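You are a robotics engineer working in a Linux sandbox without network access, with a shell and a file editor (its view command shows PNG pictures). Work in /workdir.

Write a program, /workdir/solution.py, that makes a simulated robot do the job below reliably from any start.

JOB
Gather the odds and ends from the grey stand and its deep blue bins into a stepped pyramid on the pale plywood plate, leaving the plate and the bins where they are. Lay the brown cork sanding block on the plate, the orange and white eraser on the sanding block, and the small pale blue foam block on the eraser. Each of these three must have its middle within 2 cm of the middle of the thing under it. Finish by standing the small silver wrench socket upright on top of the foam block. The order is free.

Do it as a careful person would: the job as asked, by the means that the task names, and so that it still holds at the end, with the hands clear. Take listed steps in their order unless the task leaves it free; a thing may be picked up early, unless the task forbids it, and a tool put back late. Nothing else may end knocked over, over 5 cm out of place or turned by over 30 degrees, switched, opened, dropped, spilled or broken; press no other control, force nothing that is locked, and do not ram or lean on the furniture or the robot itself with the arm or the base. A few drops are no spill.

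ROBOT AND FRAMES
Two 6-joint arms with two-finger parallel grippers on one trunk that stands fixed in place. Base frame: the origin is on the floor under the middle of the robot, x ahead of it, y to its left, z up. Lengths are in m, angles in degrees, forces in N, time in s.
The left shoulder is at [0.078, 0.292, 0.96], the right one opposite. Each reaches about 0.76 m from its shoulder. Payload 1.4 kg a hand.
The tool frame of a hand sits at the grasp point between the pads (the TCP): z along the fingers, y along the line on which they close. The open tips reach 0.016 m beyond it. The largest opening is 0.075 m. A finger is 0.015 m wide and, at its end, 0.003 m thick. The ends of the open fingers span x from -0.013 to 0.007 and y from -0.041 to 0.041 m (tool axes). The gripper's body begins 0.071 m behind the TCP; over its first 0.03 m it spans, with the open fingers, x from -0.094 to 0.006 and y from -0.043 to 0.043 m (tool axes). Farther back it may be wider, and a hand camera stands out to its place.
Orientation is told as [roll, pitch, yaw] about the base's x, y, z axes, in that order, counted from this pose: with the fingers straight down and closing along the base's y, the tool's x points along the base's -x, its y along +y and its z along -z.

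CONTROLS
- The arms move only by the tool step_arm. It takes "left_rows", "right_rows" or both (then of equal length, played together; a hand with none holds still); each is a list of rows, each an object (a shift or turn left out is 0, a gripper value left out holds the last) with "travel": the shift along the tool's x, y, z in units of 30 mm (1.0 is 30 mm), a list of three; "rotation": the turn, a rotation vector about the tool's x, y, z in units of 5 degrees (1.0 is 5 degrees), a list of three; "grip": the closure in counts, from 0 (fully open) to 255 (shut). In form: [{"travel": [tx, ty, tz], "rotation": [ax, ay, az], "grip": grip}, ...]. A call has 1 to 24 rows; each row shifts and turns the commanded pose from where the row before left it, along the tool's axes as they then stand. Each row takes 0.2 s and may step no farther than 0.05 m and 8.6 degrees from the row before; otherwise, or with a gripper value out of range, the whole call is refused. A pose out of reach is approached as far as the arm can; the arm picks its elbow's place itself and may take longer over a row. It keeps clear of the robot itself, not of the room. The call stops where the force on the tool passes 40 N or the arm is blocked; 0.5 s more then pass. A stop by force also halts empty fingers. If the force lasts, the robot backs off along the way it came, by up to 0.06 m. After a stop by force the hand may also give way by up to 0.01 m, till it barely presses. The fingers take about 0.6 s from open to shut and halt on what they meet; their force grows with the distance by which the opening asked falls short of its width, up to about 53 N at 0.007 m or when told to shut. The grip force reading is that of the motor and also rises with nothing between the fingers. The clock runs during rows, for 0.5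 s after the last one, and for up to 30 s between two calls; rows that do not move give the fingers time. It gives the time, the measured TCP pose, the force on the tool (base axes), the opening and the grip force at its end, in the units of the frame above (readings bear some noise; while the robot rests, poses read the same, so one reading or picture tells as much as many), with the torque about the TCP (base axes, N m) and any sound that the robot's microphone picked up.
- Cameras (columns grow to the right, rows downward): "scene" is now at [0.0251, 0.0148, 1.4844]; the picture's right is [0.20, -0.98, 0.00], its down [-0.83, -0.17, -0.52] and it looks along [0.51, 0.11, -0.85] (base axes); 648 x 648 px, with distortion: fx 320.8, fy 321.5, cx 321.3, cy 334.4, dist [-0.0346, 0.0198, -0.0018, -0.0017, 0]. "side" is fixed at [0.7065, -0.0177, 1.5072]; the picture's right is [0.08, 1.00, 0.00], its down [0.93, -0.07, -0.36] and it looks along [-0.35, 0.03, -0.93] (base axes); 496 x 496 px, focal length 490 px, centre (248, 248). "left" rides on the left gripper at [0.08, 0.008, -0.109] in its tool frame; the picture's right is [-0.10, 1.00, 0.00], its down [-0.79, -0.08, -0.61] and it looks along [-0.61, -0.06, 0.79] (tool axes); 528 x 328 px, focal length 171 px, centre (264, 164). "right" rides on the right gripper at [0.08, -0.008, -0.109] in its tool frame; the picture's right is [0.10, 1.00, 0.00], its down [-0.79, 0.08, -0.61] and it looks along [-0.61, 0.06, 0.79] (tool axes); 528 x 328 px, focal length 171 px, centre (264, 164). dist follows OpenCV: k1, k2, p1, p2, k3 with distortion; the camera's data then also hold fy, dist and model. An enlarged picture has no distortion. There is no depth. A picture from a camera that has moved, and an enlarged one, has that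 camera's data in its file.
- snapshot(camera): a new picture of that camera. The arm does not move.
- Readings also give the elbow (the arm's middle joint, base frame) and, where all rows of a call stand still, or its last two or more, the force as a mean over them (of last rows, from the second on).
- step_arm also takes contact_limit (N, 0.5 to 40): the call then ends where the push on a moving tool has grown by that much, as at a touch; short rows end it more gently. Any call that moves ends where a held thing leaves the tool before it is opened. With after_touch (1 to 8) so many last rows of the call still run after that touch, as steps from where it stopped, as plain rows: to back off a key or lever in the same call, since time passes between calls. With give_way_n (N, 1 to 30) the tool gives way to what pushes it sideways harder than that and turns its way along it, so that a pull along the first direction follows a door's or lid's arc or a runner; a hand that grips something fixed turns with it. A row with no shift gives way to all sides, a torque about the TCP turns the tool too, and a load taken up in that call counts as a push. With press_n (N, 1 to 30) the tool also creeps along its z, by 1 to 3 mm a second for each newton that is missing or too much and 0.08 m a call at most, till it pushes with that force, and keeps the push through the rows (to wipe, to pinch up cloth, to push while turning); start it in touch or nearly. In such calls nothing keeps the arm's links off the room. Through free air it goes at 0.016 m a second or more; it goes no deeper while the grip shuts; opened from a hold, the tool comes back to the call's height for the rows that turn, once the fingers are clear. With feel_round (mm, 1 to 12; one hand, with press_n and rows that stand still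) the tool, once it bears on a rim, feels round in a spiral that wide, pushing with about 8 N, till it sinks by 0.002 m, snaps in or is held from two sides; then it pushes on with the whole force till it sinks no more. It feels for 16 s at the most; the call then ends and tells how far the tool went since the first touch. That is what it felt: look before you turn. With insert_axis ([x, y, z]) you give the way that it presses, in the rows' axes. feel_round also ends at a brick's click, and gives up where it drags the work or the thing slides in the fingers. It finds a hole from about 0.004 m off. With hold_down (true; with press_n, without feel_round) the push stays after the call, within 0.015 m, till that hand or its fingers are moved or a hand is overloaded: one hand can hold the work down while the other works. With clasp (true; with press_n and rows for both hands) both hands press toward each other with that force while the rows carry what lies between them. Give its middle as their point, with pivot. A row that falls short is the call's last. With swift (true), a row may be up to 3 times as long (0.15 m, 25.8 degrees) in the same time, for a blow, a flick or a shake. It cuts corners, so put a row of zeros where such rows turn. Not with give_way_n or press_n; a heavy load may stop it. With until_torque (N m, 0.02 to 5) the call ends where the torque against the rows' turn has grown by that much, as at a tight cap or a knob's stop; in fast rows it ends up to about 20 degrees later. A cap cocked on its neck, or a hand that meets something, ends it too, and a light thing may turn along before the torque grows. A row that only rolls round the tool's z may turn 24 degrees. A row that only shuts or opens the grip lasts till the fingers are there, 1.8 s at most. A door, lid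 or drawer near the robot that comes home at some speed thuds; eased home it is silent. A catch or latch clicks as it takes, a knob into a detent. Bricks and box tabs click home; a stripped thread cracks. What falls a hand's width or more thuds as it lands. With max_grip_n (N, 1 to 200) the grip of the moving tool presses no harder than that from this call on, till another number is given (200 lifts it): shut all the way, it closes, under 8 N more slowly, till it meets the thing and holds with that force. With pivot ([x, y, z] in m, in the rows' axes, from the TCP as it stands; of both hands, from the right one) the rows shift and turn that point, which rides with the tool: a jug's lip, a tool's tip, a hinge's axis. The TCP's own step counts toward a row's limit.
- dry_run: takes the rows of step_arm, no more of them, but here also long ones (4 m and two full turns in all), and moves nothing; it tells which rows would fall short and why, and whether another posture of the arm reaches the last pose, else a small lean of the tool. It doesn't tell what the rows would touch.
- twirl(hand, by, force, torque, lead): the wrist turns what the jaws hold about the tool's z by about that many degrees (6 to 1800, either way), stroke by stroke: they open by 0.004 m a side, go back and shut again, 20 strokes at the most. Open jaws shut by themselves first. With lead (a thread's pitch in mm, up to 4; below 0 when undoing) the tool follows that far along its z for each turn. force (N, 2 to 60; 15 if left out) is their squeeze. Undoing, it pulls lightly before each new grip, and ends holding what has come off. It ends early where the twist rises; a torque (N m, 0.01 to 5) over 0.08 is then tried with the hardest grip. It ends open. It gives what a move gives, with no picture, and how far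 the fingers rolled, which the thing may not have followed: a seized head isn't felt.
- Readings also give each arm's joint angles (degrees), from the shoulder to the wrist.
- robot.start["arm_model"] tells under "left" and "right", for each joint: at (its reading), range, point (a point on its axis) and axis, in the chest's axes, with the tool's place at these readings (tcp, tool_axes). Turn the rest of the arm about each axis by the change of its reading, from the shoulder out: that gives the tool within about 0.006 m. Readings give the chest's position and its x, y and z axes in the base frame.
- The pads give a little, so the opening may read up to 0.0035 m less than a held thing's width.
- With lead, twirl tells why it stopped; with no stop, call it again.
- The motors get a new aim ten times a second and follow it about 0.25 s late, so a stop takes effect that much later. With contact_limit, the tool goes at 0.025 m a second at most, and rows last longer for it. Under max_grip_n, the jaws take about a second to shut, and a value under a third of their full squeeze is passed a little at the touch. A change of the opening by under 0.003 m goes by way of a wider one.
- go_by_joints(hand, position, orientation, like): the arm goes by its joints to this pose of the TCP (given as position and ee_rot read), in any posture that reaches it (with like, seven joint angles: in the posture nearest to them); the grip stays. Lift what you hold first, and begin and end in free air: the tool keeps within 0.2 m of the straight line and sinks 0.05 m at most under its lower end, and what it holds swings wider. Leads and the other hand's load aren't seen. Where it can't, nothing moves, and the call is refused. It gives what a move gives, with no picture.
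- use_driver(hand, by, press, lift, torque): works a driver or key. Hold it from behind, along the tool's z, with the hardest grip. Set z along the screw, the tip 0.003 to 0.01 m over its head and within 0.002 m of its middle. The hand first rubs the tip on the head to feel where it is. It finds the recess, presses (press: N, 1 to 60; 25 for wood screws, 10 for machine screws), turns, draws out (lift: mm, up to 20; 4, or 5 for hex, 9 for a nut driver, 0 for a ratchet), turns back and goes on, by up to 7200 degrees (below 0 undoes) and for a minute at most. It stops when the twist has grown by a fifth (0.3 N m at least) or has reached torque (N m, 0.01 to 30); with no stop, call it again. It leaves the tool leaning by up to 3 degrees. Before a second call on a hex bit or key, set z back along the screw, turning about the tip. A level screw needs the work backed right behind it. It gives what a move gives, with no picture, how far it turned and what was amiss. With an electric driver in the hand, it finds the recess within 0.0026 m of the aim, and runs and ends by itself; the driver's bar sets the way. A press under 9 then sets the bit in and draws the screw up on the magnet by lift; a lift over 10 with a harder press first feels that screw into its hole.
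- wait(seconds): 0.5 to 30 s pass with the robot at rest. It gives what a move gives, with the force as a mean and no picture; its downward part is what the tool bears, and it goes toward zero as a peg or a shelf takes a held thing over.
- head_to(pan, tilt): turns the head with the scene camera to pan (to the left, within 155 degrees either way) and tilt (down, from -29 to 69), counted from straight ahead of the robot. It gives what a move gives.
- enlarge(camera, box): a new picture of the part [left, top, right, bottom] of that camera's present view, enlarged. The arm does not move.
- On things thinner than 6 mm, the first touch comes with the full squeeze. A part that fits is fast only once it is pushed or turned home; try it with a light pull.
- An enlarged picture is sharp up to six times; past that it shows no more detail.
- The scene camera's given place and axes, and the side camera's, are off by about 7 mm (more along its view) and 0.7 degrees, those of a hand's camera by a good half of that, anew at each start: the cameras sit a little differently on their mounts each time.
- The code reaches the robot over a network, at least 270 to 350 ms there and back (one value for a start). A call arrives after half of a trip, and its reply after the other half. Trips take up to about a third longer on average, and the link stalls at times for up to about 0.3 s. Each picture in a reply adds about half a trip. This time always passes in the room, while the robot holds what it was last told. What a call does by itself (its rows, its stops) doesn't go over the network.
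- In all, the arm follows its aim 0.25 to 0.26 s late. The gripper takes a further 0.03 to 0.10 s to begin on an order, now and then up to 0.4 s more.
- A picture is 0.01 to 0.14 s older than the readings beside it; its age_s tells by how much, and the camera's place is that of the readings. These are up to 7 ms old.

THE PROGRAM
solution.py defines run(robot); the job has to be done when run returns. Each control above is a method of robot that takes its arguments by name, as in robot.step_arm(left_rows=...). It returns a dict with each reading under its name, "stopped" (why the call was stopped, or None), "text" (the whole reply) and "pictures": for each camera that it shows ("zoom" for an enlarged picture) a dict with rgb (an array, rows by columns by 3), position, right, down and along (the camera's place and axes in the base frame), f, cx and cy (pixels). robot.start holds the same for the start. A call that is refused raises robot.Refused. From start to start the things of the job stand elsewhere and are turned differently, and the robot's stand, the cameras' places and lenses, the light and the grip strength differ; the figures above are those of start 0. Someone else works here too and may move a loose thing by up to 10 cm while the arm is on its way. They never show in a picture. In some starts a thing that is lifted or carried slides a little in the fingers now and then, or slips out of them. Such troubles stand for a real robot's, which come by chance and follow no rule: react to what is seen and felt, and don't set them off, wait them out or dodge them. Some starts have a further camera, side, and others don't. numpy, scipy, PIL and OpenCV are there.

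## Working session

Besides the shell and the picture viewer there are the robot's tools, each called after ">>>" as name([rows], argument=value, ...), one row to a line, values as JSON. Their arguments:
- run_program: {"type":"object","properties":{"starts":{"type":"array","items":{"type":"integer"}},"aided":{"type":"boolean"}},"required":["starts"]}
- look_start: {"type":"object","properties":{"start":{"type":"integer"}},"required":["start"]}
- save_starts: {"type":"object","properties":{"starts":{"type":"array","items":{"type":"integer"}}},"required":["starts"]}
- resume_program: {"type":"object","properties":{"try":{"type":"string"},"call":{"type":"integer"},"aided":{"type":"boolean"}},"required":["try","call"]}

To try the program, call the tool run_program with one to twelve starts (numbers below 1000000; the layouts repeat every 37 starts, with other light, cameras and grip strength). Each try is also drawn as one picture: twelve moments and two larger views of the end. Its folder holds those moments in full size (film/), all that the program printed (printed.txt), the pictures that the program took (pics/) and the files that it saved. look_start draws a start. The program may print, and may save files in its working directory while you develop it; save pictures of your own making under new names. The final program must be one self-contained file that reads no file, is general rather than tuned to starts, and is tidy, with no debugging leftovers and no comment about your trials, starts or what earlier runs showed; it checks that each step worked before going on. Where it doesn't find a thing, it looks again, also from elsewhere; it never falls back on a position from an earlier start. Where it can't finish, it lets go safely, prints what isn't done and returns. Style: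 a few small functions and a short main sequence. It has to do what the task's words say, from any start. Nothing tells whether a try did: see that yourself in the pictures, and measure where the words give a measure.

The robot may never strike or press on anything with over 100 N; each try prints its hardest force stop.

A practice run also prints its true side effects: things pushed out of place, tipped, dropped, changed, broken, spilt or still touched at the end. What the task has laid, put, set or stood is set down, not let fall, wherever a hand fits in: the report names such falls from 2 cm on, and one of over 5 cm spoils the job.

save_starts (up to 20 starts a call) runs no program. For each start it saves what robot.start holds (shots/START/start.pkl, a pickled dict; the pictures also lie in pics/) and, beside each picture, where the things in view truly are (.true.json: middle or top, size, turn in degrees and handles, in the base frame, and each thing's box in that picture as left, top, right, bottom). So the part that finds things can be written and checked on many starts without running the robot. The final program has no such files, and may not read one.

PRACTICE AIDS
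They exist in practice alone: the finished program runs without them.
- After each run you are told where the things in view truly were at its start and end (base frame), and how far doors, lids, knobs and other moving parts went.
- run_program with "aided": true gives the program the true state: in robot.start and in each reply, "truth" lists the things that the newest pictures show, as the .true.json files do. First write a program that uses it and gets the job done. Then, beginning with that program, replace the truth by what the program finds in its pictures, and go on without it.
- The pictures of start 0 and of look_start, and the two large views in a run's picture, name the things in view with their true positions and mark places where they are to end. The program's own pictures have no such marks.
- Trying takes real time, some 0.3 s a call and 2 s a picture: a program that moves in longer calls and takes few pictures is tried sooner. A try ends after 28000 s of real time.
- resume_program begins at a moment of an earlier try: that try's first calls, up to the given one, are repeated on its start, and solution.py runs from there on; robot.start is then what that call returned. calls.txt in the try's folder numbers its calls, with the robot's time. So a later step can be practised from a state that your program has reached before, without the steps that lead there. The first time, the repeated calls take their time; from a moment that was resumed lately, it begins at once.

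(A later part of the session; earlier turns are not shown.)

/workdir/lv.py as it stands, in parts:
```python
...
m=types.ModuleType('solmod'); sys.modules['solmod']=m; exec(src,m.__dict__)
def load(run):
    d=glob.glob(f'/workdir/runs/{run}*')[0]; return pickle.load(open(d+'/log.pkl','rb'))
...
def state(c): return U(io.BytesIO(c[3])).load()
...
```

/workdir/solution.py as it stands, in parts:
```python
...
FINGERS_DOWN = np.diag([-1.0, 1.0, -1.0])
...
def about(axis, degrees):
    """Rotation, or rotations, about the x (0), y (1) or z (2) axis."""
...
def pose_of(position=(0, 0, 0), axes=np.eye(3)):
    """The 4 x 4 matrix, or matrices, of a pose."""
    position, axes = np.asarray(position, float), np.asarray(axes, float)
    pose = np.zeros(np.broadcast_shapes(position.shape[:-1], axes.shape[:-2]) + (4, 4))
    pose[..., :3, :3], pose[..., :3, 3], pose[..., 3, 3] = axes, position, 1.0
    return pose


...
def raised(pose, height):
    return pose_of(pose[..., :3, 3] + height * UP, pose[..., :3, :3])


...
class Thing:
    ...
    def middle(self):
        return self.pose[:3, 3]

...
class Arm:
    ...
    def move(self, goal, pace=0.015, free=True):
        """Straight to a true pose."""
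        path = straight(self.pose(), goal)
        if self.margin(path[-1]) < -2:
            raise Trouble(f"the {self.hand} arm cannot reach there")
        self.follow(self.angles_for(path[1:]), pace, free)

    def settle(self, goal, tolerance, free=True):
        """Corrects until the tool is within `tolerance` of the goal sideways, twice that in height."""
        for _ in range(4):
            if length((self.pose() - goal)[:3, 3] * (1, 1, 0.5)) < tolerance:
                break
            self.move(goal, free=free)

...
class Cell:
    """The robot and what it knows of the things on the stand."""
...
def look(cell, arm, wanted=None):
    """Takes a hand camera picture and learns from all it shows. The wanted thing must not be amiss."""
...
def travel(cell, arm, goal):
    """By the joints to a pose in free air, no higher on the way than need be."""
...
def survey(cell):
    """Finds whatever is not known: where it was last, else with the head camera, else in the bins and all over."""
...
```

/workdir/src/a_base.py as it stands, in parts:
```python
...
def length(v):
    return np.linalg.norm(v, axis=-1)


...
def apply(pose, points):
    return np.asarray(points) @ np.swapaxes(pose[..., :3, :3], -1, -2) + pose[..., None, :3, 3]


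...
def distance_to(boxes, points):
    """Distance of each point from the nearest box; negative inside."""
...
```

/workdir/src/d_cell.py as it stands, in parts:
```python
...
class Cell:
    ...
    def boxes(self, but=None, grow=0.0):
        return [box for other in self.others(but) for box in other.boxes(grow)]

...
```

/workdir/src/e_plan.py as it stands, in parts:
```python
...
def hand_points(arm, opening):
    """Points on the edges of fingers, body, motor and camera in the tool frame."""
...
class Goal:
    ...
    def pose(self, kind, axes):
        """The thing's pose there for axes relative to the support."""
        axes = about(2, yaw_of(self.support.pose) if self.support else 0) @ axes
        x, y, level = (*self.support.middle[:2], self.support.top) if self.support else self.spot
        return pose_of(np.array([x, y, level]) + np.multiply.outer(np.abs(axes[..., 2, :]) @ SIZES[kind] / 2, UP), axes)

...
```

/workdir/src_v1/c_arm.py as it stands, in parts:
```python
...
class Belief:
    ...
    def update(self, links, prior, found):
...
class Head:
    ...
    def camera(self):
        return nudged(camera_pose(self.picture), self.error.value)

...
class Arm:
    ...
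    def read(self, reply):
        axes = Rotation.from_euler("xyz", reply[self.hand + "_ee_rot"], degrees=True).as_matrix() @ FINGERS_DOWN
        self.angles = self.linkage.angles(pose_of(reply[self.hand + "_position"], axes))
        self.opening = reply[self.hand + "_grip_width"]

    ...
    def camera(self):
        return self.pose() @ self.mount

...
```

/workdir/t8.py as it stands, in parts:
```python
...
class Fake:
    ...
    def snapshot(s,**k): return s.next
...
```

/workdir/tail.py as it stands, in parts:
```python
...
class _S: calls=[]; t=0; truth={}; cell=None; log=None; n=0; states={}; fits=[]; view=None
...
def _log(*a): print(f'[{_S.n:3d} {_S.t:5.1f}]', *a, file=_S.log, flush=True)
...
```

>>> run_program(starts=[3,0,7,5], aided=true)

```text
start 3: the program ran to its end; ended at 511 s after 244 calls; force stops 0; side effects: none; picture: runs/010_start3/film.png
truly, at the start (base frame, m): sanding block middle [0.618, 0.018, 0.615], turned 180.0 degrees; plywood hatch blank middle [0.358, 0.033, 0.606], turned -146.0 degrees; eraser middle [0.387, 0.264, 0.61], turned 180.0 degrees; foam offcut middle [0.557, 0.244, 0.615], turned 180.0 degrees; wrench socket middle [0.443, -0.125, 0.614], turned -128.0 degrees; tubing bin middle [0.387, 0.264, 0.662], turned 180.0 degrees; spares bin middle [0.557, 0.264, 0.662], turned 180.0 degrees; maroon dust sheet middle [0.297, 0.501, 0.67], its own corners [[0.621, 0.532, 0.372], [-0.008, 0.516, 0.382], [-0.042, 0.474, 0.484], [0.616, 0.474, 0.492]], 7% lying open
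truly, at the end (base frame, m): sanding block middle [0.361, 0.035, 0.627], turned -146.0 degrees; plywood hatch blank middle [0.358, 0.033, 0.606], turned -146.0 degrees; eraser middle [0.364, 0.033, 0.648], turned -146.0 degrees; foam offcut middle [0.364, 0.033, 0.664], turned -147.0 degrees; wrench socket middle [0.362, 0.033, 0.689], turned -116.0 degrees; tubing bin middle [0.387, 0.264, 0.662], turned 180.0 degrees
Not stacked: eraser, foam

start 0: the program ran to its end; ended at 248 s after 121 calls; force stops 0; side effects: offcut tipped; picture: runs/010_start0/film.png
truly, at the start (base frame, m): sanding block middle [0.672, -0.068, 0.615], turned 180.0 degrees; plywood hatch blank middle [0.51, -0.127, 0.606], turned -9.0 degrees; eraser middle [0.387, 0.151, 0.61], turned 180.0 degrees; foam offcut middle [0.557, 0.131, 0.615], turned 180.0 degrees; wrench socket middle [0.355, -0.141, 0.614], turned -18.0 degrees; tubing bin middle [0.387, 0.151, 0.662], turned 180.0 degrees; spares bin middle [0.557, 0.151, 0.662], turned 180.0 degrees; maroon dust sheet middle [0.297, 0.501, 0.67], its own corners [[0.621, 0.532, 0.372], [-0.008, 0.516, 0.382], [-0.042, 0.474, 0.484], [0.616, 0.474, 0.492]], 7% lying open
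truly, at the end (base frame, m): sanding block middle [0.516, -0.127, 0.627], turned 170.0 degrees; plywood hatch blank middle [0.51, -0.127, 0.606], turned -9.0 degrees; eraser middle [0.513, -0.128, 0.648], turned -10.0 degrees; foam offcut middle [0.516, -0.129, 0.666], turned 50.0 degrees; wrench socket middle [0.518, -0.128, 0.692], turned -22.0 degrees
The stack stands.

start 7: the program ran to its end; ended at 479 s after 155 calls; force stops 0; side effects: none; picture: runs/010_start7/film.png
truly, at the start (base frame, m): sanding block middle [0.506, -0.472, 0.615], turned 135.0 degrees; plywood hatch blank middle [0.375, -0.268, 0.606], turned 121.0 degrees; eraser middle [0.489, -0.058, 0.61], turned 135.0 degrees; foam offcut middle [0.595, -0.192, 0.615], turned 135.0 degrees; wrench socket middle [0.309, -0.322, 0.614], turned -137.0 degrees; tubing bin middle [0.489, -0.058, 0.662], turned 135.0 degrees; spares bin middle [0.61, -0.178, 0.662], turned 135.0 degrees
truly, at the end (base frame, m): sanding block middle [0.375, -0.266, 0.627], turned 122.0 degrees; plywood hatch blank middle [0.375, -0.268, 0.606], turned 121.0 degrees; eraser middle [0.379, -0.263, 0.648], turned -164.0 degrees; foam offcut middle [0.639, -0.225, 0.615], turned 161.0 degrees; wrench socket middle [0.309, -0.322, 0.614], turned -137.0 degrees
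the foam is not between the fingers
the foam is not between the fingers
the foam is not where it was
the right arm cannot reach there
the right hand cannot get at the foam
no hand can take the foam where it belongs
no hand can take the foam where it belongs
the right hand cannot get at the foam
no hand can take the foam where it belongs
no hand can take the foam where it belongs
no hand can take the foam where it belongs
no hand can take the foam where it belongs
no hand can take the foam where it belongs
no hand can take the foam where it belongs
no hand can take the foam where it belongs
no hand can take the foam where it belongs
no hand can take the foam where it belongs
no hand can take the foam where it belongs
Not stacked: foam, socket

start 5: the program ran to its end; ended at 194 s after 105 calls; force stops 0; side effects: none; picture: runs/010_start5/film.png
truly, at the start (base frame, m): sanding block middle [0.615, 0.025, 0.615], turned 180.0 degrees; plywood hatch blank middle [0.435, 0.021, 0.606], turned -94.0 degrees; eraser middle [0.387, 0.256, 0.61], turned 180.0 degrees; foam offcut middle [0.557, 0.236, 0.615], turned 180.0 degrees; wrench socket middle [0.448, -0.108, 0.614], turned -88.0 degrees; tubing bin middle [0.387, 0.256, 0.662], turned 180.0 degrees; spares bin middle [0.557, 0.256, 0.662], turned 180.0 degrees; maroon dust sheet middle [0.297, 0.501, 0.67], its own corners [[0.621, 0.532, 0.372], [-0.008, 0.516, 0.382], [-0.042, 0.474, 0.484], [0.616, 0.474, 0.492]], 7% lying open; blue parts bin middle [0.786, 0.261, 0.637], turned -169.0 degrees; spanner middle [0.788, 0.246, 0.608], turned -92.0 degrees
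truly, at the end (base frame, m): sanding block middle [0.437, 0.022, 0.627], turned -94.0 degrees; plywood hatch blank middle [0.435, 0.021, 0.606], turned -94.0 degrees; eraser middle [0.439, 0.023, 0.648], turned 86.0 degrees; foam offcut middle [0.438, 0.023, 0.664], turned -93.0 degrees; wrench socket middle [0.438, 0.023, 0.689], turned -87.0 degrees; tubing bin middle [0.387, 0.256, 0.662], turned 180.0 degrees
The stack stands.
```

```bash
cd /workdir && grep -n "PLACED socket" runs/010_start3/trace.txt; awk '/PICK socket/{f=1} f' runs/010_start3/trace.txt | cut -c1-200 | head -60
```

```text
116:[ 98 189.6] PLACED socket believed [-0.8  0.9 25. ] true [-2.  0. 25.]
[ 76 148.9] PICK socket right 0.0 y0 p0 r-0 to foam
[ 77 155.7]     move l 445 miss [ 0.  -2.1  6.8]
[ 78 157.2]     grip 0.0486 -> 0.0488 
[ 79 161.7]     move r 443 miss [2.5 2.3 0.4]
[ 80 161.7]   look r z0.685 jump [-4.1  3.8 -3.3]  soc:0.98/0.58/6 foa:1.00/0.67/0 pla:1.00/0.63/2 bin:0.90/0.57/2
[ 80 161.7]  plan 0.0 w49 y-0 p-0 r0 [-4.   0.  10.8]
[ 81 164.0]     move r 8 miss [-1.7 -2.3 -0.1]
[ 82 165.3]     move r 3 miss [-0.8  0.7  0.4]
[ 83 167.0]     move r 30 miss [0.6 0.2 0.2]
[ 84 167.0]   look r z0.655 jump [ 1.1 -0.2 -0.5]  soc:0.77/0.55/0 pla:0.99/0.63/1 bin:0.91/0.58/0
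[ 85 169.5]     move r 31 miss [-1.1 -0.   0.5]
[ 86 169.5]   look r z0.625 jump [ 0.7 -0.  -0.2]  soc:0.51/0.55/1 pla:1.00/0.61/1 bin:0.87/0.62/0
[ 87 172.8]     grip 0.0000 -> 0.0165 [ 2.4 -6.  -0.6]
[ 88 174.6]     move r 30 miss [ 1.9  0.8 -2.2]
[ 88 174.6] PLACE socket
[ 89 177.3]     move r 202 miss [-1.4  1.8 -1.4]
[ 90 177.3]   look r z0.744 jump [0.6 0.1 2.9] held [2.5 1.3] 1.1 soc:0.83/0.59/4 foa:1.00/0.53/1 blo:0.98/0.54/2 pla:1.00/0.66/0 bin:0.74/0.64/1
[ 91 179.3]     move r 5 miss [-1.  -1.5 -1. ]
[ 92 181.0]     move r 28 miss [-4.3 -5.1 -4.1]
[ 93 181.0]   look r z0.708 jump [ 0.9 -0.2 -0.2] held [ 0.4 -0.1] 0.9 soc:0.82/0.63/0 blo:1.00/0.57/1 pla:1.00/0.67/0 bin:0.69/0.62/1
[ 94 183.1]     move r 7 miss [-0.2  0.6  0.7]
[ 95 185.2]     move r 9 miss [2.2 1.1 2.7]
[ 96 187.5]     grip 0.0465 -> 0.0464 [-1.4 -3.7  1.9]
[ 97 189.6]     move r 50 miss [2.1 0.8 2.9]
[ 98 189.6]   look r z0.756 jump [-2.9 -0.3  0.1]  soc:0.85/0.61/1 foa:0.90/0.60/1 blo:1.00/0.53/1 pla:1.00/0.66/1 bin:0.71/0.63/1
[ 98 189.6] PLACED socket believed [-0.8  0.9 25. ] true [-2.  0. 25.]
[ 99 194.7]     move r 463 miss [-2.4 -0.6  2.7]
[100 194.7]   head True pla:0.97/0.60/9 [353.1  28.2 606.2] [-4.9 -4.8  0.2]
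[100 194.7]   head True blo:0.97/0.61/2 [356.1  31.1 627.1] [-4.9 -3.9  0.1]
[100 194.7]   head False era:0.00/0.00/0 [358.   27.4 647.6] [-6.  -5.6 -0.4]
[100 194.7]   head True foa:0.94/0.56/1 [359.2  28.2 664.9] [-4.8 -4.8  0.9]
[100 194.7]   head True soc:0.94/0.61/1 [358.1  29.2 689.8] [-3.9 -3.8  0.8]
[101 194.7] INSPECT [382.7 263.3 662.7] ['eraser']
[102 199.4]     move l 302 miss [-2.4  1.6 -0.2]
[103 199.4]   look l z0.802 jump [-3.  -0.7  1.1]  soc:0.82/0.48/3 foa:1.00/0.60/1 blo:0.90/0.69/0 pla:0.85/0.53/1 bin:0.76/0.70/3
[103 199.4]   locate eraser False bin:0.76/0.70/3
[103 199.4] INSPECT [550.6 263.7 662.6] ['eraser']
[104 202.3]     move l 115 miss [-2.8  0.7 -0.6]
[105 202.3]   look l z0.807 jump [-1.5  0.8 -1.2]  bin:0.69/0.69/2 bin:0.50/0.69/8
[105 202.3]   locate eraser False bin:0.50/0.69/8
[105 202.3] INSPECT [400. 100.] ['eraser']
[106 205.8]     move l 215 miss [ 0.3 -0.1 -5.1]
[107 205.8]   look l z0.802 jump [ 0.2 -1.6  1.4]  soc:0.68/0.55/1 foa:0.99/0.57/1 blo:0.99/0.65/1 pla:1.00/0.58/0 bin:0.59/0.76/2 bin:0.87/0.63/1
[107 205.8]   locate eraser True era:0.97/0.50/0 [356.6  28.1 648.3] yaw-147 [-7.4 -4.9  0.3] -146.0
[108 210.3]     move l 344 miss [-2.3  2.   3.8]
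[109 210.3]   head True pla:0.99/0.60/3 [352.6  28.1 606.3] [-5.4 -4.9  0.3]
[109 210.3]   head True blo:0.97/0.61/1 [355.8  31.  627.1] [-5.2 -4.   0.1]
[109 210.3]   head False era:0.00/0.00/0 [356.5  28.1 648.3] [-7.5 -4.9  0.3]
[109 210.3]   head True foa:0.87/0.57/0 [358.9  28.3 664.8] [-5.1 -4.7  0.8]
[109 210.3]   head True soc:0.94/0.62/0 [357.   29.2 689.8] [-5.  -3.8  0.8]
[110 210.3] INSPECT [381.  262.5 662.8] ['eraser']
[111 215.3]     move l 299 miss [ 2.2 -0.9 -1.4]
[112 215.3]   look l z0.800 jump [-1.8 -0.1  0.6]  soc:0.93/0.50/1 foa:0.99/0.60/0 blo:0.95/0.67/0 pla:0.99/0.56/1 bin:0.78/0.72/1
[112 215.3]   locate eraser False bin:0.78/0.72/1
[112 215.3] INSPECT [551.2 264.5 662.6] ['eraser']
[113 218.2]     move l 113 miss [ -7.6  -0.6 -12. ]
[114 218.2]   look l z0.796 jump [3.8 1.2 3.2]  bin:0.76/0.67/8 bin:0.65/0.68/6
[114 218.2]   locate eraser False bin:0.65/0.68/6
[114 218.2] INSPECT [400. 100.] ['eraser']
[115 221.8]     move l 208 miss [ 2.7 -1.   2. ]
```

```bash
cd /workdir && awk '/PICK foam/{f=1} f' runs/010_start7/trace.txt | cut -c1-180 | head -96
```

```text
[ 66 130.2] PICK foam right 10.8 y-43 p4 r9 to eraser
[ 67 149.2]     grip 0.0550 -> 0.0548 
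[ 69 156.2]     move r 207 miss [ 0.3 -2.2  0.6]
[ 70 156.2]   look r z0.740 jump [3.4 0.9 1.7]  foa:0.84/0.67/9 pla:1.00/0.64/0 bin:0.46/0.76/0 bin:0.80/0.70/2
[ 71 165.5]     move r 48 miss [ 0.9 -0.8 -3.3]
[ 72 165.5]   look r z0.689 jump [ 0.8  1.7 -0.3]  foa:1.00/0.75/2 bin:0.84/0.69/1
[ 72 165.5]  plan 6.9 w55 y-43 p4 r9 [22.9  1.  16.9]
[ 73 175.9]     move r 31 miss [-0.   0.2  2. ]
[ 74 175.9]   look r z0.660 jump [0. 0. 0.]  
[ 75 178.1]     move r 28 miss [-1.5  0.9  1.1]
[ 76 178.1]   look r z0.633 jump [0. 0. 0.]  
[ 77 183.2]     grip 0.0000 -> 0.0001 [ 3.6 10.3 -3.2]
[ 77 183.2] TROUBLE the foam is not between the fingers
[ 78 184.7]     grip 0.0450 -> 0.0455 
[ 79 187.0]     move r 70 miss [-5.7 -0.  -3.7]
[ 80 191.7]     move r 472 miss [ 0.9  1.5 12.2]
[ 82 191.7]   head False foa:0.79/0.36/3 [ 607.9 -184.6  615. ] [8.9 7.4 0. ]
[ 83 191.7]   head True foa:0.79/0.70/0 [ 608.  -184.3  615. ] [9.  7.7 0. ]
[ 83 191.7] PICK foam right 9.4 y-49 p8 r9 to eraser
[ 84 209.9]     grip 0.0550 -> 0.0553 
[ 85 214.6]     move r 473 miss [-1.3 -1.  -0.6]
[ 86 214.6]   look r z0.711 jump [ 0.4  1.4 -0.1]  foa:1.00/0.77/1 bin:0.85/0.67/3
[ 86 214.6]  plan 9.4 w55 y-47 p8 r9 [23.4  1.3 17. ]
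[ 87 223.0]     move r 20 miss [-4.8 -2.1 -6.4]
[ 88 223.0]   look r z0.686 jump [0.1 0.  0.3]  bin:0.81/0.63/0
[ 89 224.9]     move r 5 miss [-3.2 -1.2 -4. ]
[ 90 226.2]     move r 5 miss [-2.6  0.1 -6.6]
[ 91 227.5]     move r 7 miss [3.5 0.3 4.5]
[ 92 229.0]     move r 6 miss [2.4 0.7 4.4]
[ 93 230.7]     move r 31 miss [7.8 1.8 9.6]
[ 94 230.7]   look r z0.668 jump [0. 0. 0.]  
[ 95 232.5]     move r 13 miss [ 0.3 -0.4 -1.5]
[ 96 234.2]     move r 25 miss [-3.7 -0.4 -1. ]
[ 97 234.2]   look r z0.631 jump [0. 0. 0.]  
[ 98 236.2]     move r 4 miss [-4.7 -1.4 -2.8]
[ 99 237.7]     move r 6 miss [-2.7  0.2 -1.4]
[100 239.1]     move r 3 miss [-1.5 -0.9 -2. ]
[101 243.6]     grip 0.0000 -> 0.0000 [-21.3  39.8  -3.2]
[101 243.6] TROUBLE the foam is not between the fingers
[102 245.5]     grip 0.0450 -> 0.0454 
[103 247.6]     move r 60 miss [-3.5 -0.8 -5.7]
[104 252.2]     move r 485 miss [-2.3 -0.6  2.7]
[106 252.2]   head True foa:0.81/0.70/0 [ 635.4 -215.4  615. ] [ 9.4  8.6 -0. ]
[106 252.2] PICK foam right 16.2 y92 p-0 r-15 to eraser
[107 265.8]     move r 433 miss [-2.  -1.7 -0.4]
[108 265.8]   look r z0.776 jump [-0.3 -1.5  0.5]  foa:0.90/0.56/1 era:0.81/0.34/2 pla:1.00/0.64/2 bin:0.87/0.67/8
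[108 265.8]  plan 17.5 w44 y92 p-4 r-15 [ 0.8 11.3 12.2]
[109 274.3]     move r 89 miss [1.5 2.6 1.9]
[110 274.3]   look r z0.689 jump [ 2.1  0.9 -0.6]  foa:0.60/0.62/2 pla:1.00/0.63/2 bin:0.87/0.68/4
[111 276.6]    TRUTH moved foam [ 5. -3.  0.] tilt 0
[111 276.6]    TRUTH moved bin1 [ 4. -4.  0.] tilt 0
[111 276.6]     move r 36 miss [-8.  -1.9 -5.7]
[112 276.6]   look r z0.648 jump [ 1.4 -3.8  0.6]  foa:0.00/0.00/0 bin:0.89/0.60/9
[112 276.6] TROUBLE the foam is not where it was
[113 280.2]    TRUTH moved foam [-9.  6.  0.] tilt 0
[113 280.2]    TRUTH moved bin1 [-10.   5.   0.] tilt 0
[113 280.2]     move r 120 miss [ 2.6 -2.1 -2.1]
[113 280.2] INSPECT [ 620.7 -169.7  662.7] ['foam']
[114 282.7]     move r 103 miss [-2.2  3.1 -4.2]
[115 282.7]   look r z0.792 jump [-2.5  0.1  2.5]  era:0.80/0.58/1 blo:0.98/0.66/1 pla:0.97/0.63/1 soc:0.78/0.63/0 bin:0.77/0.66/14
[115 282.7]   locate foam True foa:1.00/0.76/0 [ 633.  -214.1  615. ] yaw159 [11.   6.9 -0. ] 158.0
[115 282.7] PICK foam right 12.8 y77 p0 r-18 to eraser
[116 295.5]     grip 0.0490 -> 0.0492 
[117 298.4]     move r 92 miss [ 1.8 -2.1  1. ]
[118 298.4]   look r z0.780 jump [-1.3 -2.2 -0.4]  foa:0.91/0.54/1 pla:1.00/0.60/2 bin:0.86/0.76/5
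[118 298.4]  plan 13.2 w49 y76 p0 r-18 [ 2.   4.1 13.2]
[119 306.2]    TRUTH moved foam [15. -3.  1.] tilt 2
[119 306.2]    TRUTH moved bin1 [15. -5.  3.] tilt 2
[119 306.2]     move r 92 miss [19.6 -2.8 37.7]
[120 306.2]   look r z0.726 jump [18.6  6.2 -0.3]  foa:0.47/0.30/3 bin:0.63/0.27/5 foa:0.85/0.45/6
[120 306.2] TROUBLE the right arm cannot reach there
[121 309.1]    TRUTH moved foam [ 2. -1. -1.] tilt 0
[121 309.1]    TRUTH moved bin1 [ 0.  0. -3.] tilt 0
[121 309.1]     move r 30 miss [-3.2 -1.  -4.5]
[121 309.1] PICK foam right 14.3 y-4 p37 r-15 to eraser
[122 316.8]     move r 10 miss [ 1.4 -0.2  1.1]
[123 318.3]     grip 0.0390 -> 0.0392 
[124 321.6]     move r 27 miss [0.7 1.7 0.7]
[125 321.6]   look r z0.777 jump [-4.1 -6.6  3. ]  foa:0.78/0.72/5 bin:0.70/0.61/9
[126 328.2]     move r 21 miss [-0.4  2.2  4. ]
[127 328.2]   look r z0.761 jump [-0.7 -3.7 -0.2]  foa:0.78/0.59/7 bin:0.70/0.46/3
[127 328.2] TROUBLE the right hand cannot get at the foam
[128 335.0]     grip 0.0450 -> 0.0451 
[128 335.0] TROUBLE no hand can take the foam where it belongs
[128 335.0] INSPECT [ 619.9 -169.6  662.9] ['foam']
[129 347.9]     move r 40 miss [-2.6 -1.5 -5.1]
[130 347.9]   look r z0.793 jump [1.  0.5 2.2]  era:0.77/0.61/2 blo:0.99/0.65/16 pla:1.00/0.63/3 soc:0.77/0.63/1 bin:0.56/0.42/1
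[130 347.9]   locate foam True foa:1.00/0.75/0 [ 647.9 -218.1  615. ] yaw161 [ 8.9  6.9 -0. ] 161.0
[130 347.9] TROUBLE no hand can take the foam where it belongs
[130 347.9] INSPECT [ 620.2 -169.5  662.9] ['foam']
[131 356.1]     move r 9 miss [-0.9 -2.1 -1.5]
[132 356.1]   look r z0.794 jump [ 0.2  0.7 -0.4]  era:0.76/0.60/1 blo:0.99/0.65/0 pla:0.99/0.64/1 soc:0.72/0.63/0 bin:0.54/0.39/1
[132 356.1]   locate foam True foa:1.00/0.76/0 [ 647.7 -216.4  615. ] yaw160 [ 8.7  8.6 -0. ] 161.0
[132 356.1] PICK foam right 19.8 y4 p29 r-18 to eraser
[133 366.4]     grip 0.0340 -> 0.0344 
[134 371.1]     move r 30 miss [3.  2.  3.3]
```

```bash
cd /workdir && python lv.py 010_start7 72 74 76 83 86 97 106 112 120 && cp /tmp/lv.png /tmp/a.png && python lv.py 010_start3 90 93 98 100 && cp /tmp/lv.png /tmp/b.png; python - <<'E'
import sys; sys.path.insert(0,'/workdir')
from lv import *
calls,fits=load('010_start7')
for n in (76,77,78,79,80,100,101,102,103,104):
    r=calls[n][2]; print(n,calls[n][0],r.get('right_position'),r.get('right_contact_force'),[ (t['centre'],t['yaw']) for t in r.get('truth') or [] if 'foam' in t['name']])
E
```

```text
ok [72, 74, 76, 83, 86, 97, 106, 112, 120]
ok [90, 93, 98, 100]
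76 snapshot None None [([0.595, -0.192, 0.615], 135.0)]
77 step_arm [0.575, -0.1748, 0.6289] [0.7, 0.4, 0.7] [([0.599, -0.192, 0.615], 130.0)]
78 step_arm [0.5685, -0.1759, 0.6235] [-7.9, -1.5, 1.6] [([0.599, -0.192, 0.615], 130.0)]
79 step_arm [0.5629, -0.1759, 0.69] [-3.7, -0.2, -0.7] [([0.599, -0.192, 0.615], 130.0)]
80 step_arm [0.3341, -0.3026, 1.0872] [1.4, 0.8, 1.0] [([0.599, -0.192, 0.615], 130.0)]
100 step_arm [0.5804, -0.1755, 0.6283] [-1.6, -0.9, 0.6] [([0.599, -0.192, 0.615], 130.0)]
101 step_arm [0.5783, -0.176, 0.6254] [-2.1, -0.7, 0.9] [([0.626, -0.224, 0.615], 156.0)]
102 step_arm [0.5783, -0.176, 0.6254] [-2.4, 0.0, 0.7] [([0.626, -0.224, 0.615], 156.0)]
103 step_arm [0.5748, -0.1768, 0.6798] [5.9, 1.1, -2.5] [([0.626, -0.224, 0.615], 156.0)]
104 step_arm [0.3305, -0.3045, 1.0775] [2.8, 0.2, 0.7] [([0.626, -0.224, 0.615], 156.0)]
```

View /tmp/a.png

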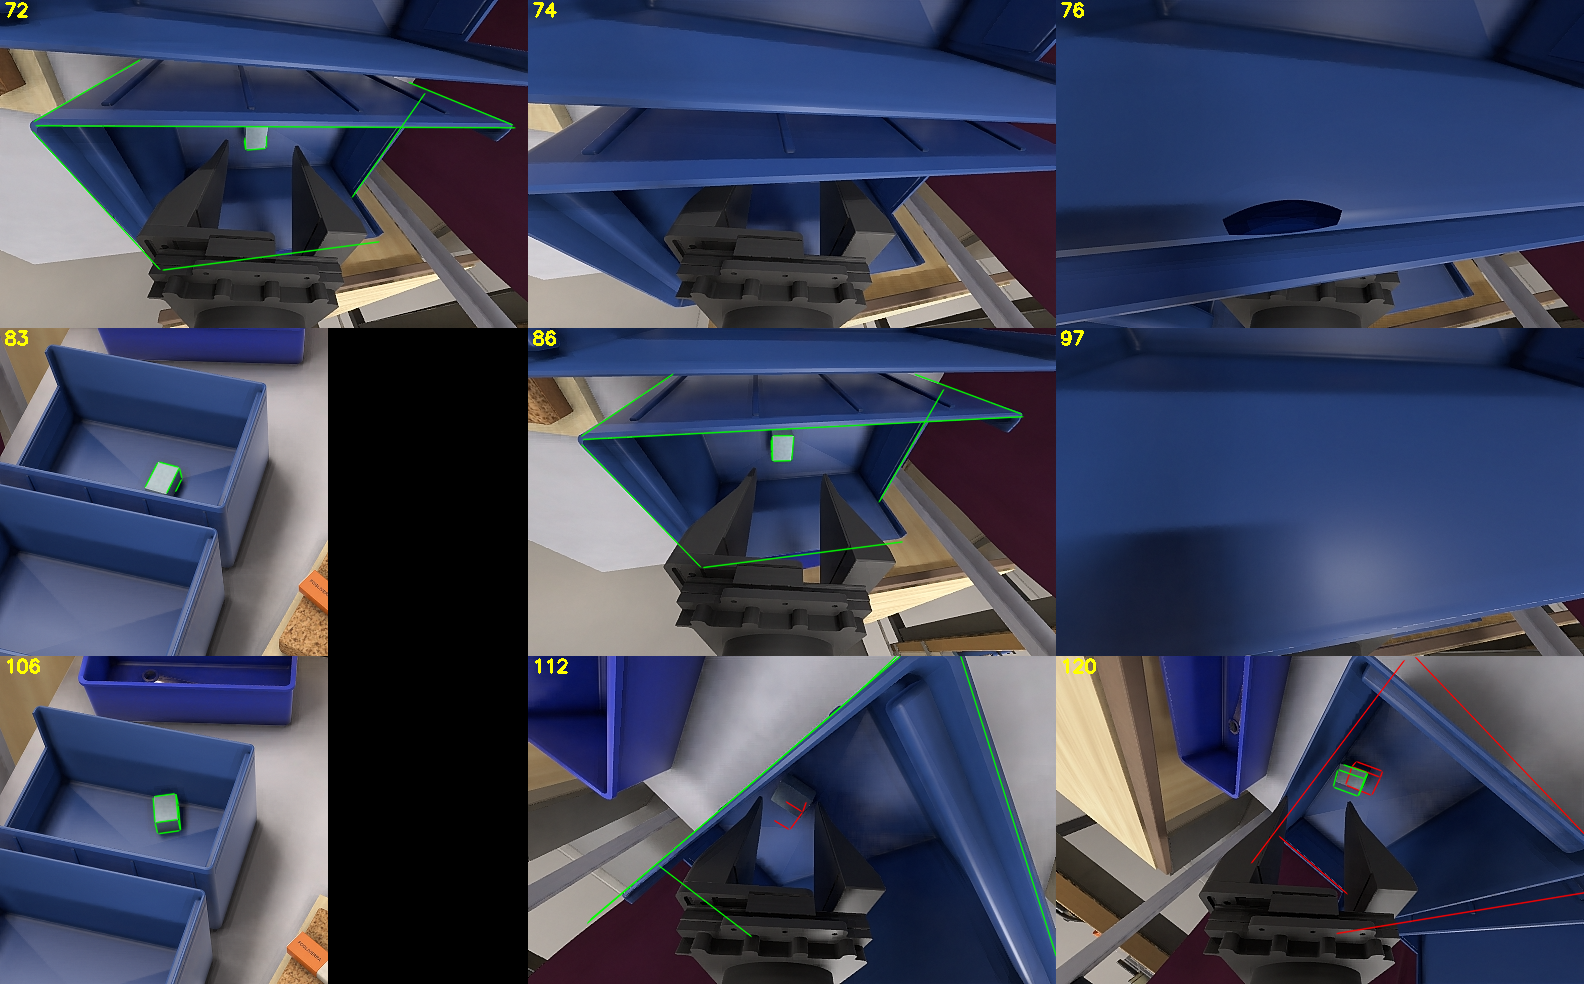

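View /tmp/b.png

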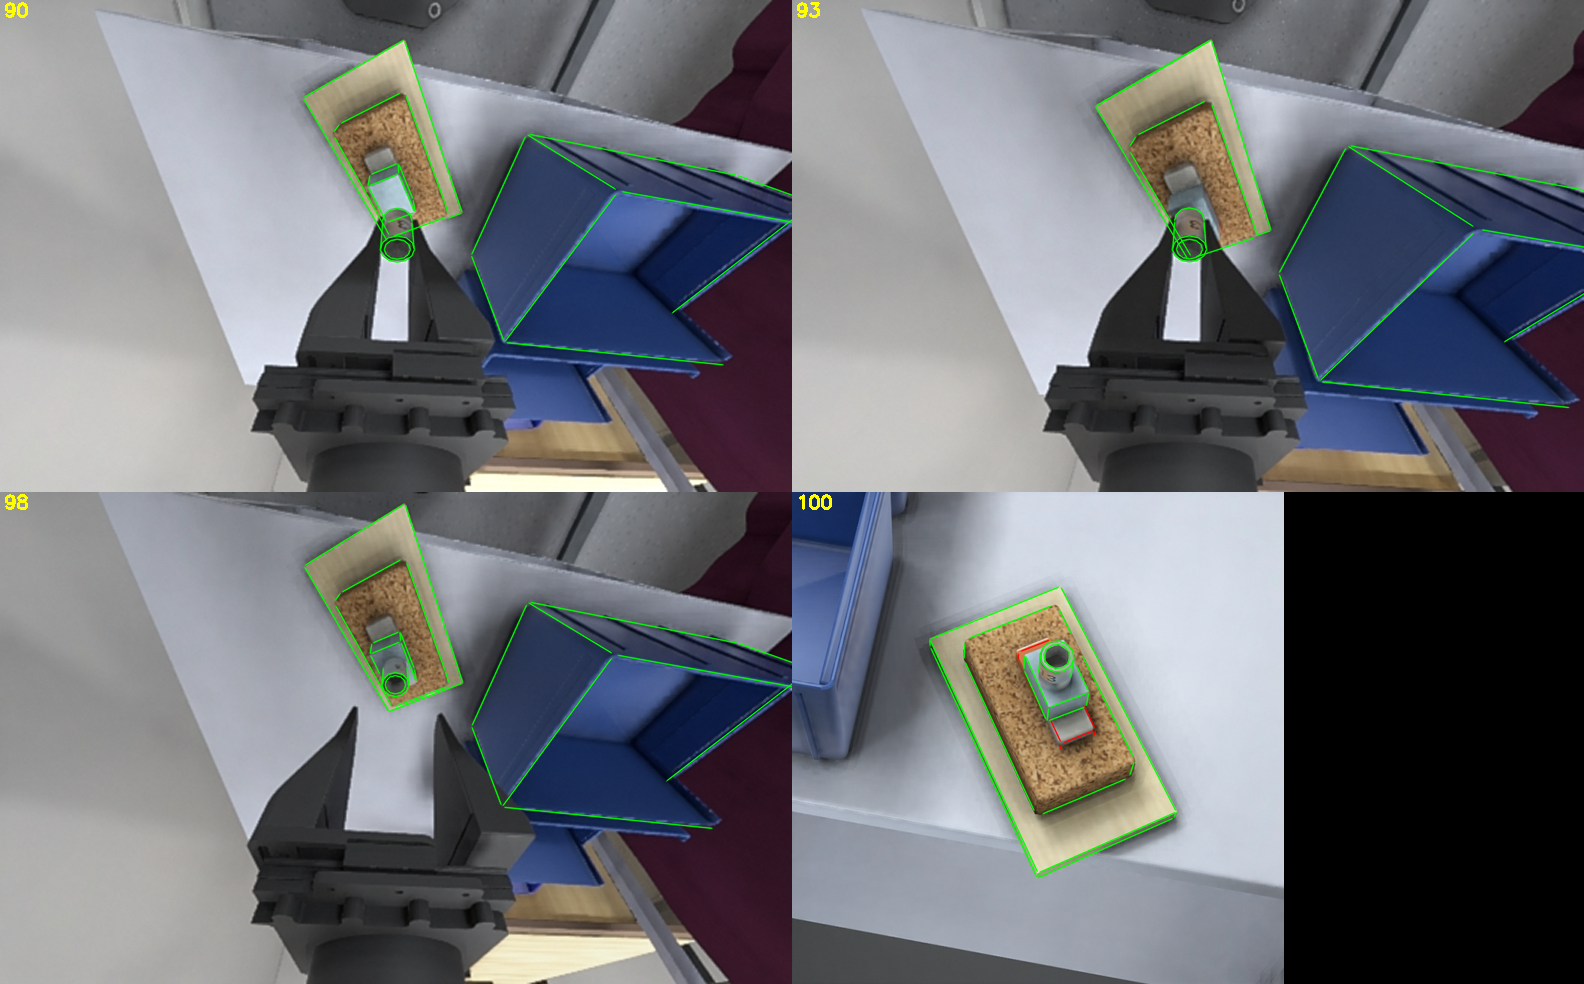

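```bash
cd /workdir && cat > t19.py <<'E'
from lv import *
g=m.__dict__; globals().update({k:v for k,v in g.items() if not k.startswith('__') and k not in('load','sheet')})
np.set_printoptions(precision=1,suppress=True,linewidth=200)
calls,fits=load('010_start7')
for n,ks in((76,(75,77,78)),(97,(96,98,99,100,101,102)),(112,(111,)),(120,(119,))):
    c=state(calls[n]); arm=c.arms[1]
    for k in ks:
        arm.read(calls[k][2]); T=arm.pose(); inv=np.linalg.inv(T); cam=arm.camera()[:3,3]
        print(k,'tcp',T[:3,3]*1000,'F',calls[k][2]['right_contact_force'],'mount',arm.mount[:3,3]*1000,'foam in tool',(inv@c.things['foam'].pose)[:3,3]*1000)
        for b in c.bins:
            for y in(-.0735,.0735):
                R=apply(b.pose,np.linspace((-.117,y,.0625),(.117,y,.0625),200)); i=length(R-cam).argmin()
                if length(R[i]-cam)<.045: print('     rim in tool',apply(inv,R[i:i+1])[0]*1000,'dist',round(length(R[i]-cam)*1000,1))
        pts=hand_points(arm,arm.opening); d=distance_to(c.boxes(c.things['foam']),np.float32(apply(T,pts))); i=d.argmin(); print('     least',round(d[i]*1000,1),pts[i]*1000)
ims=[]
for n in (3,80+1):
    pass
E
python t19.py; ls runs/010_start7/film | head -20
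```

```text
75 tcp [ 582.4 -167.8  633. ] F [-0.9, 0.0, 1.1] mount [  78.3   -5.7 -107.5] foam in tool [-23.    0.   19.8]
     rim in tool [ 64.   -7.5 -98.8] dist 16.8
     rim in tool [ 38.8  -7.2 -96.7] dist 41.0
     least 9.9 [  63.7   -4.8 -108.3]
77 tcp [ 583.  -167.   629.8] F [0.7, 0.4, 0.7] mount [  78.3   -5.7 -107.5] foam in tool [-23.3  -0.4  16.5]
     rim in tool [  63.3   -6.7 -102.2] dist 15.9
     rim in tool [  38.1   -6.3 -100.1] dist 40.8
     least 6.3 [  63.7   -4.8 -108.3]
78 tcp [ 576.5 -168.2  624.2] F [-7.9, -1.5, 1.6] mount [  78.3   -5.7 -107.5] foam in tool [-27.6   5.8  11.7]
     rim in tool [  60.2   -6.6 -106.7] dist 18.1
     rim in tool [  35.    -6.2 -104.8] dist 43.4
     least 2.3 [  58.9   -4.5 -108.6]
96 tcp [ 586.8 -167.3  631.1] F [-3.8, -0.4, 1.5] mount [  78.3   -5.7 -107.5] foam in tool [-23.3   1.8  19.7]
     rim in tool [  58.7   -4.9 -104.2] dist 19.8
     least 4.4 [  58.9   -4.5 -108.6]
98 tcp [ 585.7 -168.3  629.2] F [-1.2, -0.1, 1.3] mount [  78.3   -5.7 -107.5] foam in tool [-23.4   3.6  18.1]
     rim in tool [  58.2   -4.5 -106.2] dist 20.2
     least 2.3 [  58.9   -4.5 -108.6]
99 tcp [ 587.7 -166.7  630.6] F [-1.1, 0.3, 0.7] mount [  78.3   -5.7 -107.5] foam in tool [-23.1   0.8  19.1]
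     rim in tool [  58.3   -4.3 -105.1] dist 20.2
     least 3.4 [  58.9   -4.5 -108.6]
100 tcp [ 588.9 -167.8  630. ] F [-1.6, -0.9, 0.6] mount [  78.3   -5.7 -107.5] foam in tool [-21.5   0.6  18.4]
     rim in tool [  59.4   -4.8 -106.2] dist 18.9
     rim in tool [  34.5   -2.8 -102.1] dist 44.2
     least 2.5 [  58.9   -4.5 -108.6]
101 tcp [ 586.8 -168.3  627. ] F [-2.1, -0.7, 0.9] mount [  78.3   -5.7 -107.5] foam in tool [-22.9   3.   15.8]
     rim in tool [  58.4   -4.2 -108.7] dist 20.0
     least -0.2 [  58.9   -4.5 -108.6]
102 tcp [ 586.8 -168.3  627. ] F [-2.4, 0.0, 0.7] mount [  78.3   -5.7 -107.5] foam in tool [-22.9   3.   15.8]
     rim in tool [  58.4   -4.2 -108.7] dist 20.0
     least -0.2 [  58.9   -4.5 -108.6]
111 tcp [ 623.8 -228.5  647.7] F [6.4, 0.9, -0.5] mount [  78.3   -5.7 -107.5] foam in tool [-14.2  -5.3  33.9]
     rim in tool [ 71.3   5.7 -75.7] dist 34.5
     least 0.2 [-94.  43. -95.]
119 tcp [ 649.  -221.3  725.9] F [-6.1, -1.2, 8.6] mount [  78.3   -5.7 -107.5] foam in tool [-2.1 58.6 95.7]
     least 3.2 [-10.  -25.8  16. ]
00_0s.png
01_22s.png
02_40s.png
03_82s.png
04_107s.png
05_127s.png
06_176s.png
07_223s.png
08_266s.png
09_335s.png
10_400s.png
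11_479s.png
```

```bash
cd /workdir && cat > exp1.py <<'E'

def _exp(robot):
    cell = Cell(robot); survey(cell)
    arm = cell.arms[0]; b = min(cell.bins, key=lambda b: b.middle[0]); er = cell.things['eraser']
    def pose(x, z, p):
        axes = b.pose[:3, :3] @ about(1, -p) @ FINGERS_DOWN
        rim = apply(b.pose, [(-0.113, 0, 0.0625)])[0]
        return pose_of(rim - axes @ (x, 0, z), axes)
    travel(cell, arm, raised(pose(.08, -.09, 25), .12)); look(cell, arm)
    arm.move(raised(pose(.08, -.09, 25), .06)); look(cell, arm)
    for x in (0.045, 0.062, 0.078, 0.094, 0.11):
        arm.move(pose(x, -.075, 25)); look(cell, arm); arm.settle(pose(x, -.075, 25), .002)
        for z in np.arange(-.084, -.15, -.004):
            g = pose(x, z, 25)
            if g[2, 3] < .621: break
            arm.move(g, free=False)
            rim = apply(np.linalg.inv(arm.pose()) @ b.pose, [(-0.113, 0, 0.0625)])[0]
            _log('PROBE', f'{x*1000:.0f} {z*1000:.0f}', rim * 1000, _S.calls[-1][2]['left_contact_force'])
            if rim[2] - z > .009: break
        robot.snapshot(camera='left')
        arm.move(pose(x, -.07, 25), free=False)
_run = _exp
E
cat src/*.py tail.py exp1.py > solution.py
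```

```text
(no output)
```

>>> run_program(starts=[5], aided=true)

```text
start 5: the program ran to its end; ended at 143 s after 104 calls; force stops 0; side effects: none; picture: runs/011_start5/film.png
truly, at the start (base frame, m): sanding block middle [0.615, 0.025, 0.615], turned 180.0 degrees; plywood hatch blank middle [0.435, 0.021, 0.606], turned -94.0 degrees; eraser middle [0.387, 0.256, 0.61], turned 180.0 degrees; foam offcut middle [0.557, 0.236, 0.615], turned 180.0 degrees; wrench socket middle [0.448, -0.108, 0.614], turned -88.0 degrees; tubing bin middle [0.387, 0.256, 0.662], turned 180.0 degrees; spares bin middle [0.557, 0.256, 0.662], turned 180.0 degrees; maroon dust sheet middle [0.297, 0.501, 0.67], its own corners [[0.621, 0.532, 0.372], [-0.008, 0.516, 0.382], [-0.042, 0.474, 0.484], [0.616, 0.474, 0.492]], 7% lying open; blue parts bin middle [0.786, 0.261, 0.637], turned -169.0 degrees; spanner middle [0.788, 0.246, 0.608], turned -92.0 degrees
truly, at the end (base frame, m): sanding block middle [0.615, 0.025, 0.615], turned 180.0 degrees; plywood hatch blank middle [0.435, 0.021, 0.606], turned -94.0 degrees; eraser middle [0.388, 0.263, 0.61], turned -180.0 degrees; foam offcut middle [0.557, 0.236, 0.615], turned 180.0 degrees; wrench socket middle [0.448, -0.108, 0.614], turned -88.0 degrees; tubing bin middle [0.388, 0.263, 0.662], turned -180.0 degrees; spares bin middle [0.557, 0.256, 0.662], turned 180.0 degrees; maroon dust sheet middle [0.297, 0.501, 0.67], its own corners [[0.621, 0.532, 0.372], [-0.008, 0.516, 0.382], [-0.042, 0.474, 0.484], [0.616, 0.474, 0.492]], 7% lying open; blue parts bin middle [0.786, 0.261, 0.637], turned -169.0 degrees; spanner middle [0.788, 0.246, 0.608], turned -92.0 degrees
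```

```bash
cd /workdir && grep -E "PROBE|TRUTH moved bin" runs/011_start5/trace.txt | cut -c12-100
```

```text
 PROBE 45 -84 [ 46.3  -1.  -83.9] [-1.0, 0.1, 0.7]
 PROBE 45 -88 [ 45.8  -0.7 -86.9] [-2.0, -0.4, 2.1]
 PROBE 45 -92 [ 45.2  -0.2 -92.2] [-1.4, 0.1, 2.8]
 PROBE 45 -96 [ 44.7   0.3 -95.5] [-4.2, 0.4, 3.5]
 PROBE 45 -100 [ 44.7  -0.7 -99.1] [-2.7, 0.2, 1.8]
 PROBE 45 -104 [  44.5   -0.7 -103.5] [-1.8, 0.8, 2.3]
 PROBE 45 -108 [  45.3   -0.4 -107.6] [-1.1, -0.8, 1.6]
 PROBE 45 -112 [  45.4   -1.  -112.4] [-1.3, -0.1, 1.1]
 PROBE 45 -116 [  44.9   -1.6 -117.1] [-2.8, 0.1, 2.3]
 PROBE 45 -120 [  45.2   -0.4 -120. ] [-2.1, -0.7, 2.7]
 PROBE 45 -124 [  45.     0.1 -120.5] [-2.0, -0.2, 3.3]
 PROBE 45 -128 [  45.2    0.4 -121.4] [-2.5, -0.5, 7.1]
 PROBE 45 -132 [  45.4    0.5 -122.2] [-4.5, -0.5, 7.9]
 PROBE 62 -84 [ 61.3   1.8 -83. ] [-2.1, 0.4, 0.9]
 PROBE 62 -88 [ 62.    2.7 -85.6] [0.3, -1.1, 1.7]
 PROBE 62 -92 [ 62.9   2.  -91.4] [0.0, -0.8, 1.7]
 PROBE 62 -96 [ 61.8   1.4 -95.3] [-0.9, -1.0, 1.2]
 PROBE 62 -100 [ 62.6   0.5 -99.3] [-2.2, 0.2, 2.6]
 PROBE 62 -104 [  62.    -1.1 -104.2] [-0.6, -0.3, 0.5]
 PROBE 62 -108 [  62.7   -0.8 -107.8] [-1.4, 0.3, 2.1]
 PROBE 62 -112 [  62.1   -0.9 -111.4] [-3.0, 0.2, 1.7]
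 PROBE 62 -116 [  61.8   -0.5 -116. ] [-1.8, 0.9, 2.3]
 PROBE 62 -120 [  62.4    0.  -119.5] [-1.2, 0.0, 2.8]
 PROBE 62 -124 [  62.2    0.1 -121.4] [-1.9, -0.3, 3.4]
 PROBE 62 -128 [  61.9    0.2 -121.9] [-3.3, -1.2, 5.6]
 PROBE 62 -132 [  61.9    0.5 -122.6] [-3.2, -0.9, 8.3]
 PROBE 78 -84 [ 78.8  -0.3 -83.8] [-2.3, -0.2, 3.9]
 PROBE 78 -88 [ 78.6   1.3 -87.3] [-2.6, -0.1, 0.9]
 PROBE 78 -92 [ 78.8   1.1 -90.9] [-2.8, -0.5, 2.3]
 PROBE 78 -96 [ 77.9   0.9 -95.6] [-1.8, -0.9, 2.3]
 PROBE 78 -100 [ 78.    1.9 -98.6] [0.2, -1.7, 1.1]
 PROBE 78 -104 [  77.5   -0.4 -104.8] [-1.4, -0.2, 1.7]
 PROBE 78 -108 [  78.5   -0.5 -108. ] [-2.3, -0.2, 2.3]
 PROBE 78 -112 [  78.3   -0.4 -111.2] [-1.3, -1.0, 3.2]
 PROBE 78 -116 [  77.7   -0.1 -112.2] [-2.3, -1.6, 4.0]
 PROBE 78 -120 [  76.5    0.5 -113.6] [-2.6, -2.3, 4.7]
    TRUTH moved bin0 [1. 3. 0.] tilt 0
 PROBE 78 -124 [  75.7    1.7 -117.6] [-4.1, -2.1, 6.3]
    TRUTH moved bin0 [0. 3. 0.] tilt 0
 PROBE 78 -128 [  77.3    2.7 -120.7] [-1.3, -1.1, 4.4]
 PROBE 78 -132 [  76.3    3.  -121.9] [-2.6, -0.9, 5.6]
 PROBE 94 -84 [ 95.   -1.2 -83.4] [-3.5, -0.4, 2.7]
 PROBE 94 -88 [ 95.2   2.6 -87.4] [-1.6, -0.4, 2.0]
 PROBE 94 -92 [ 94.8   0.3 -91.4] [-0.7, -0.9, 0.6]
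 PROBE 94 -96 [ 95.2   0.6 -95.5] [0.0, -0.7, 2.0]
 PROBE 94 -100 [ 94.2  -0.5 -99.9] [-1.1, -0.2, 1.2]
 PROBE 94 -104 [  93.8   -1.1 -103.8] [-2.2, 0.0, 2.1]
 PROBE 94 -108 [  94.2   -0.9 -107.7] [-1.9, -0.7, 2.2]
 PROBE 94 -112 [  93.7   -0.  -111. ] [-0.5, -1.1, 2.3]
 PROBE 94 -116 [  93.9    0.1 -111.7] [-1.0, -0.8, 4.4]
 PROBE 94 -120 [  94.9    0.4 -113.5] [-2.7, -1.0, 5.0]
 PROBE 94 -124 [  94.8    1.  -114.4] [-2.3, -0.8, 6.4]
 PROBE 110 -84 [111.3  -0.1 -84.3] [-1.3, 0.1, 1.7]
 PROBE 110 -88 [111.    2.8 -88.4] [-2.7, -0.3, 2.7]
 PROBE 110 -92 [111.4   1.7 -91.8] [0.7, -1.0, 1.1]
 PROBE 110 -96 [111.    0.9 -95.7] [0.0, -1.0, 1.8]
 PROBE 110 -100 [110.5   0.2 -99.8] [0.5, -0.9, 1.8]
 PROBE 110 -104 [ 110.2    1.7 -103.5] [-0.7, -0.1, 2.3]
 PROBE 110 -108 [ 110.6    3.  -106.9] [-2.1, -0.6, 3.2]
 PROBE 110 -112 [ 111.6   -0.2 -112.8] [-3.5, 0.0, 3.5]
 PROBE 110 -116 [ 112.6    3.5 -115.2] [-1.7, -1.3, 0.8]
 PROBE 110 -120 [ 111.1    1.5 -118.4] [-2.4, -0.9, 1.9]
 PROBE 110 -124 [ 111.7    2.9 -122.7] [-0.5, -0.5, 2.0]
 PROBE 110 -128 [ 111.     1.7 -127.3] [-3.2, 0.0, 2.9]
 PROBE 110 -132 [ 111.2    1.3 -132. ] [-2.0, -0.3, 1.8]
 PROBE 110 -136 [ 111.1    1.4 -135.6] [-1.9, -0.6, 2.4]
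 PROBE 110 -140 [ 110.7    1.4 -139.4] [-2.1, -0.1, 1.9]
 PROBE 110 -144 [ 110.5    1.4 -144. ] [-1.8, 0.0, 3.0]
 PROBE 110 -148 [ 110.3    2.8 -147.7] [-0.6, -0.4, 3.5]
```

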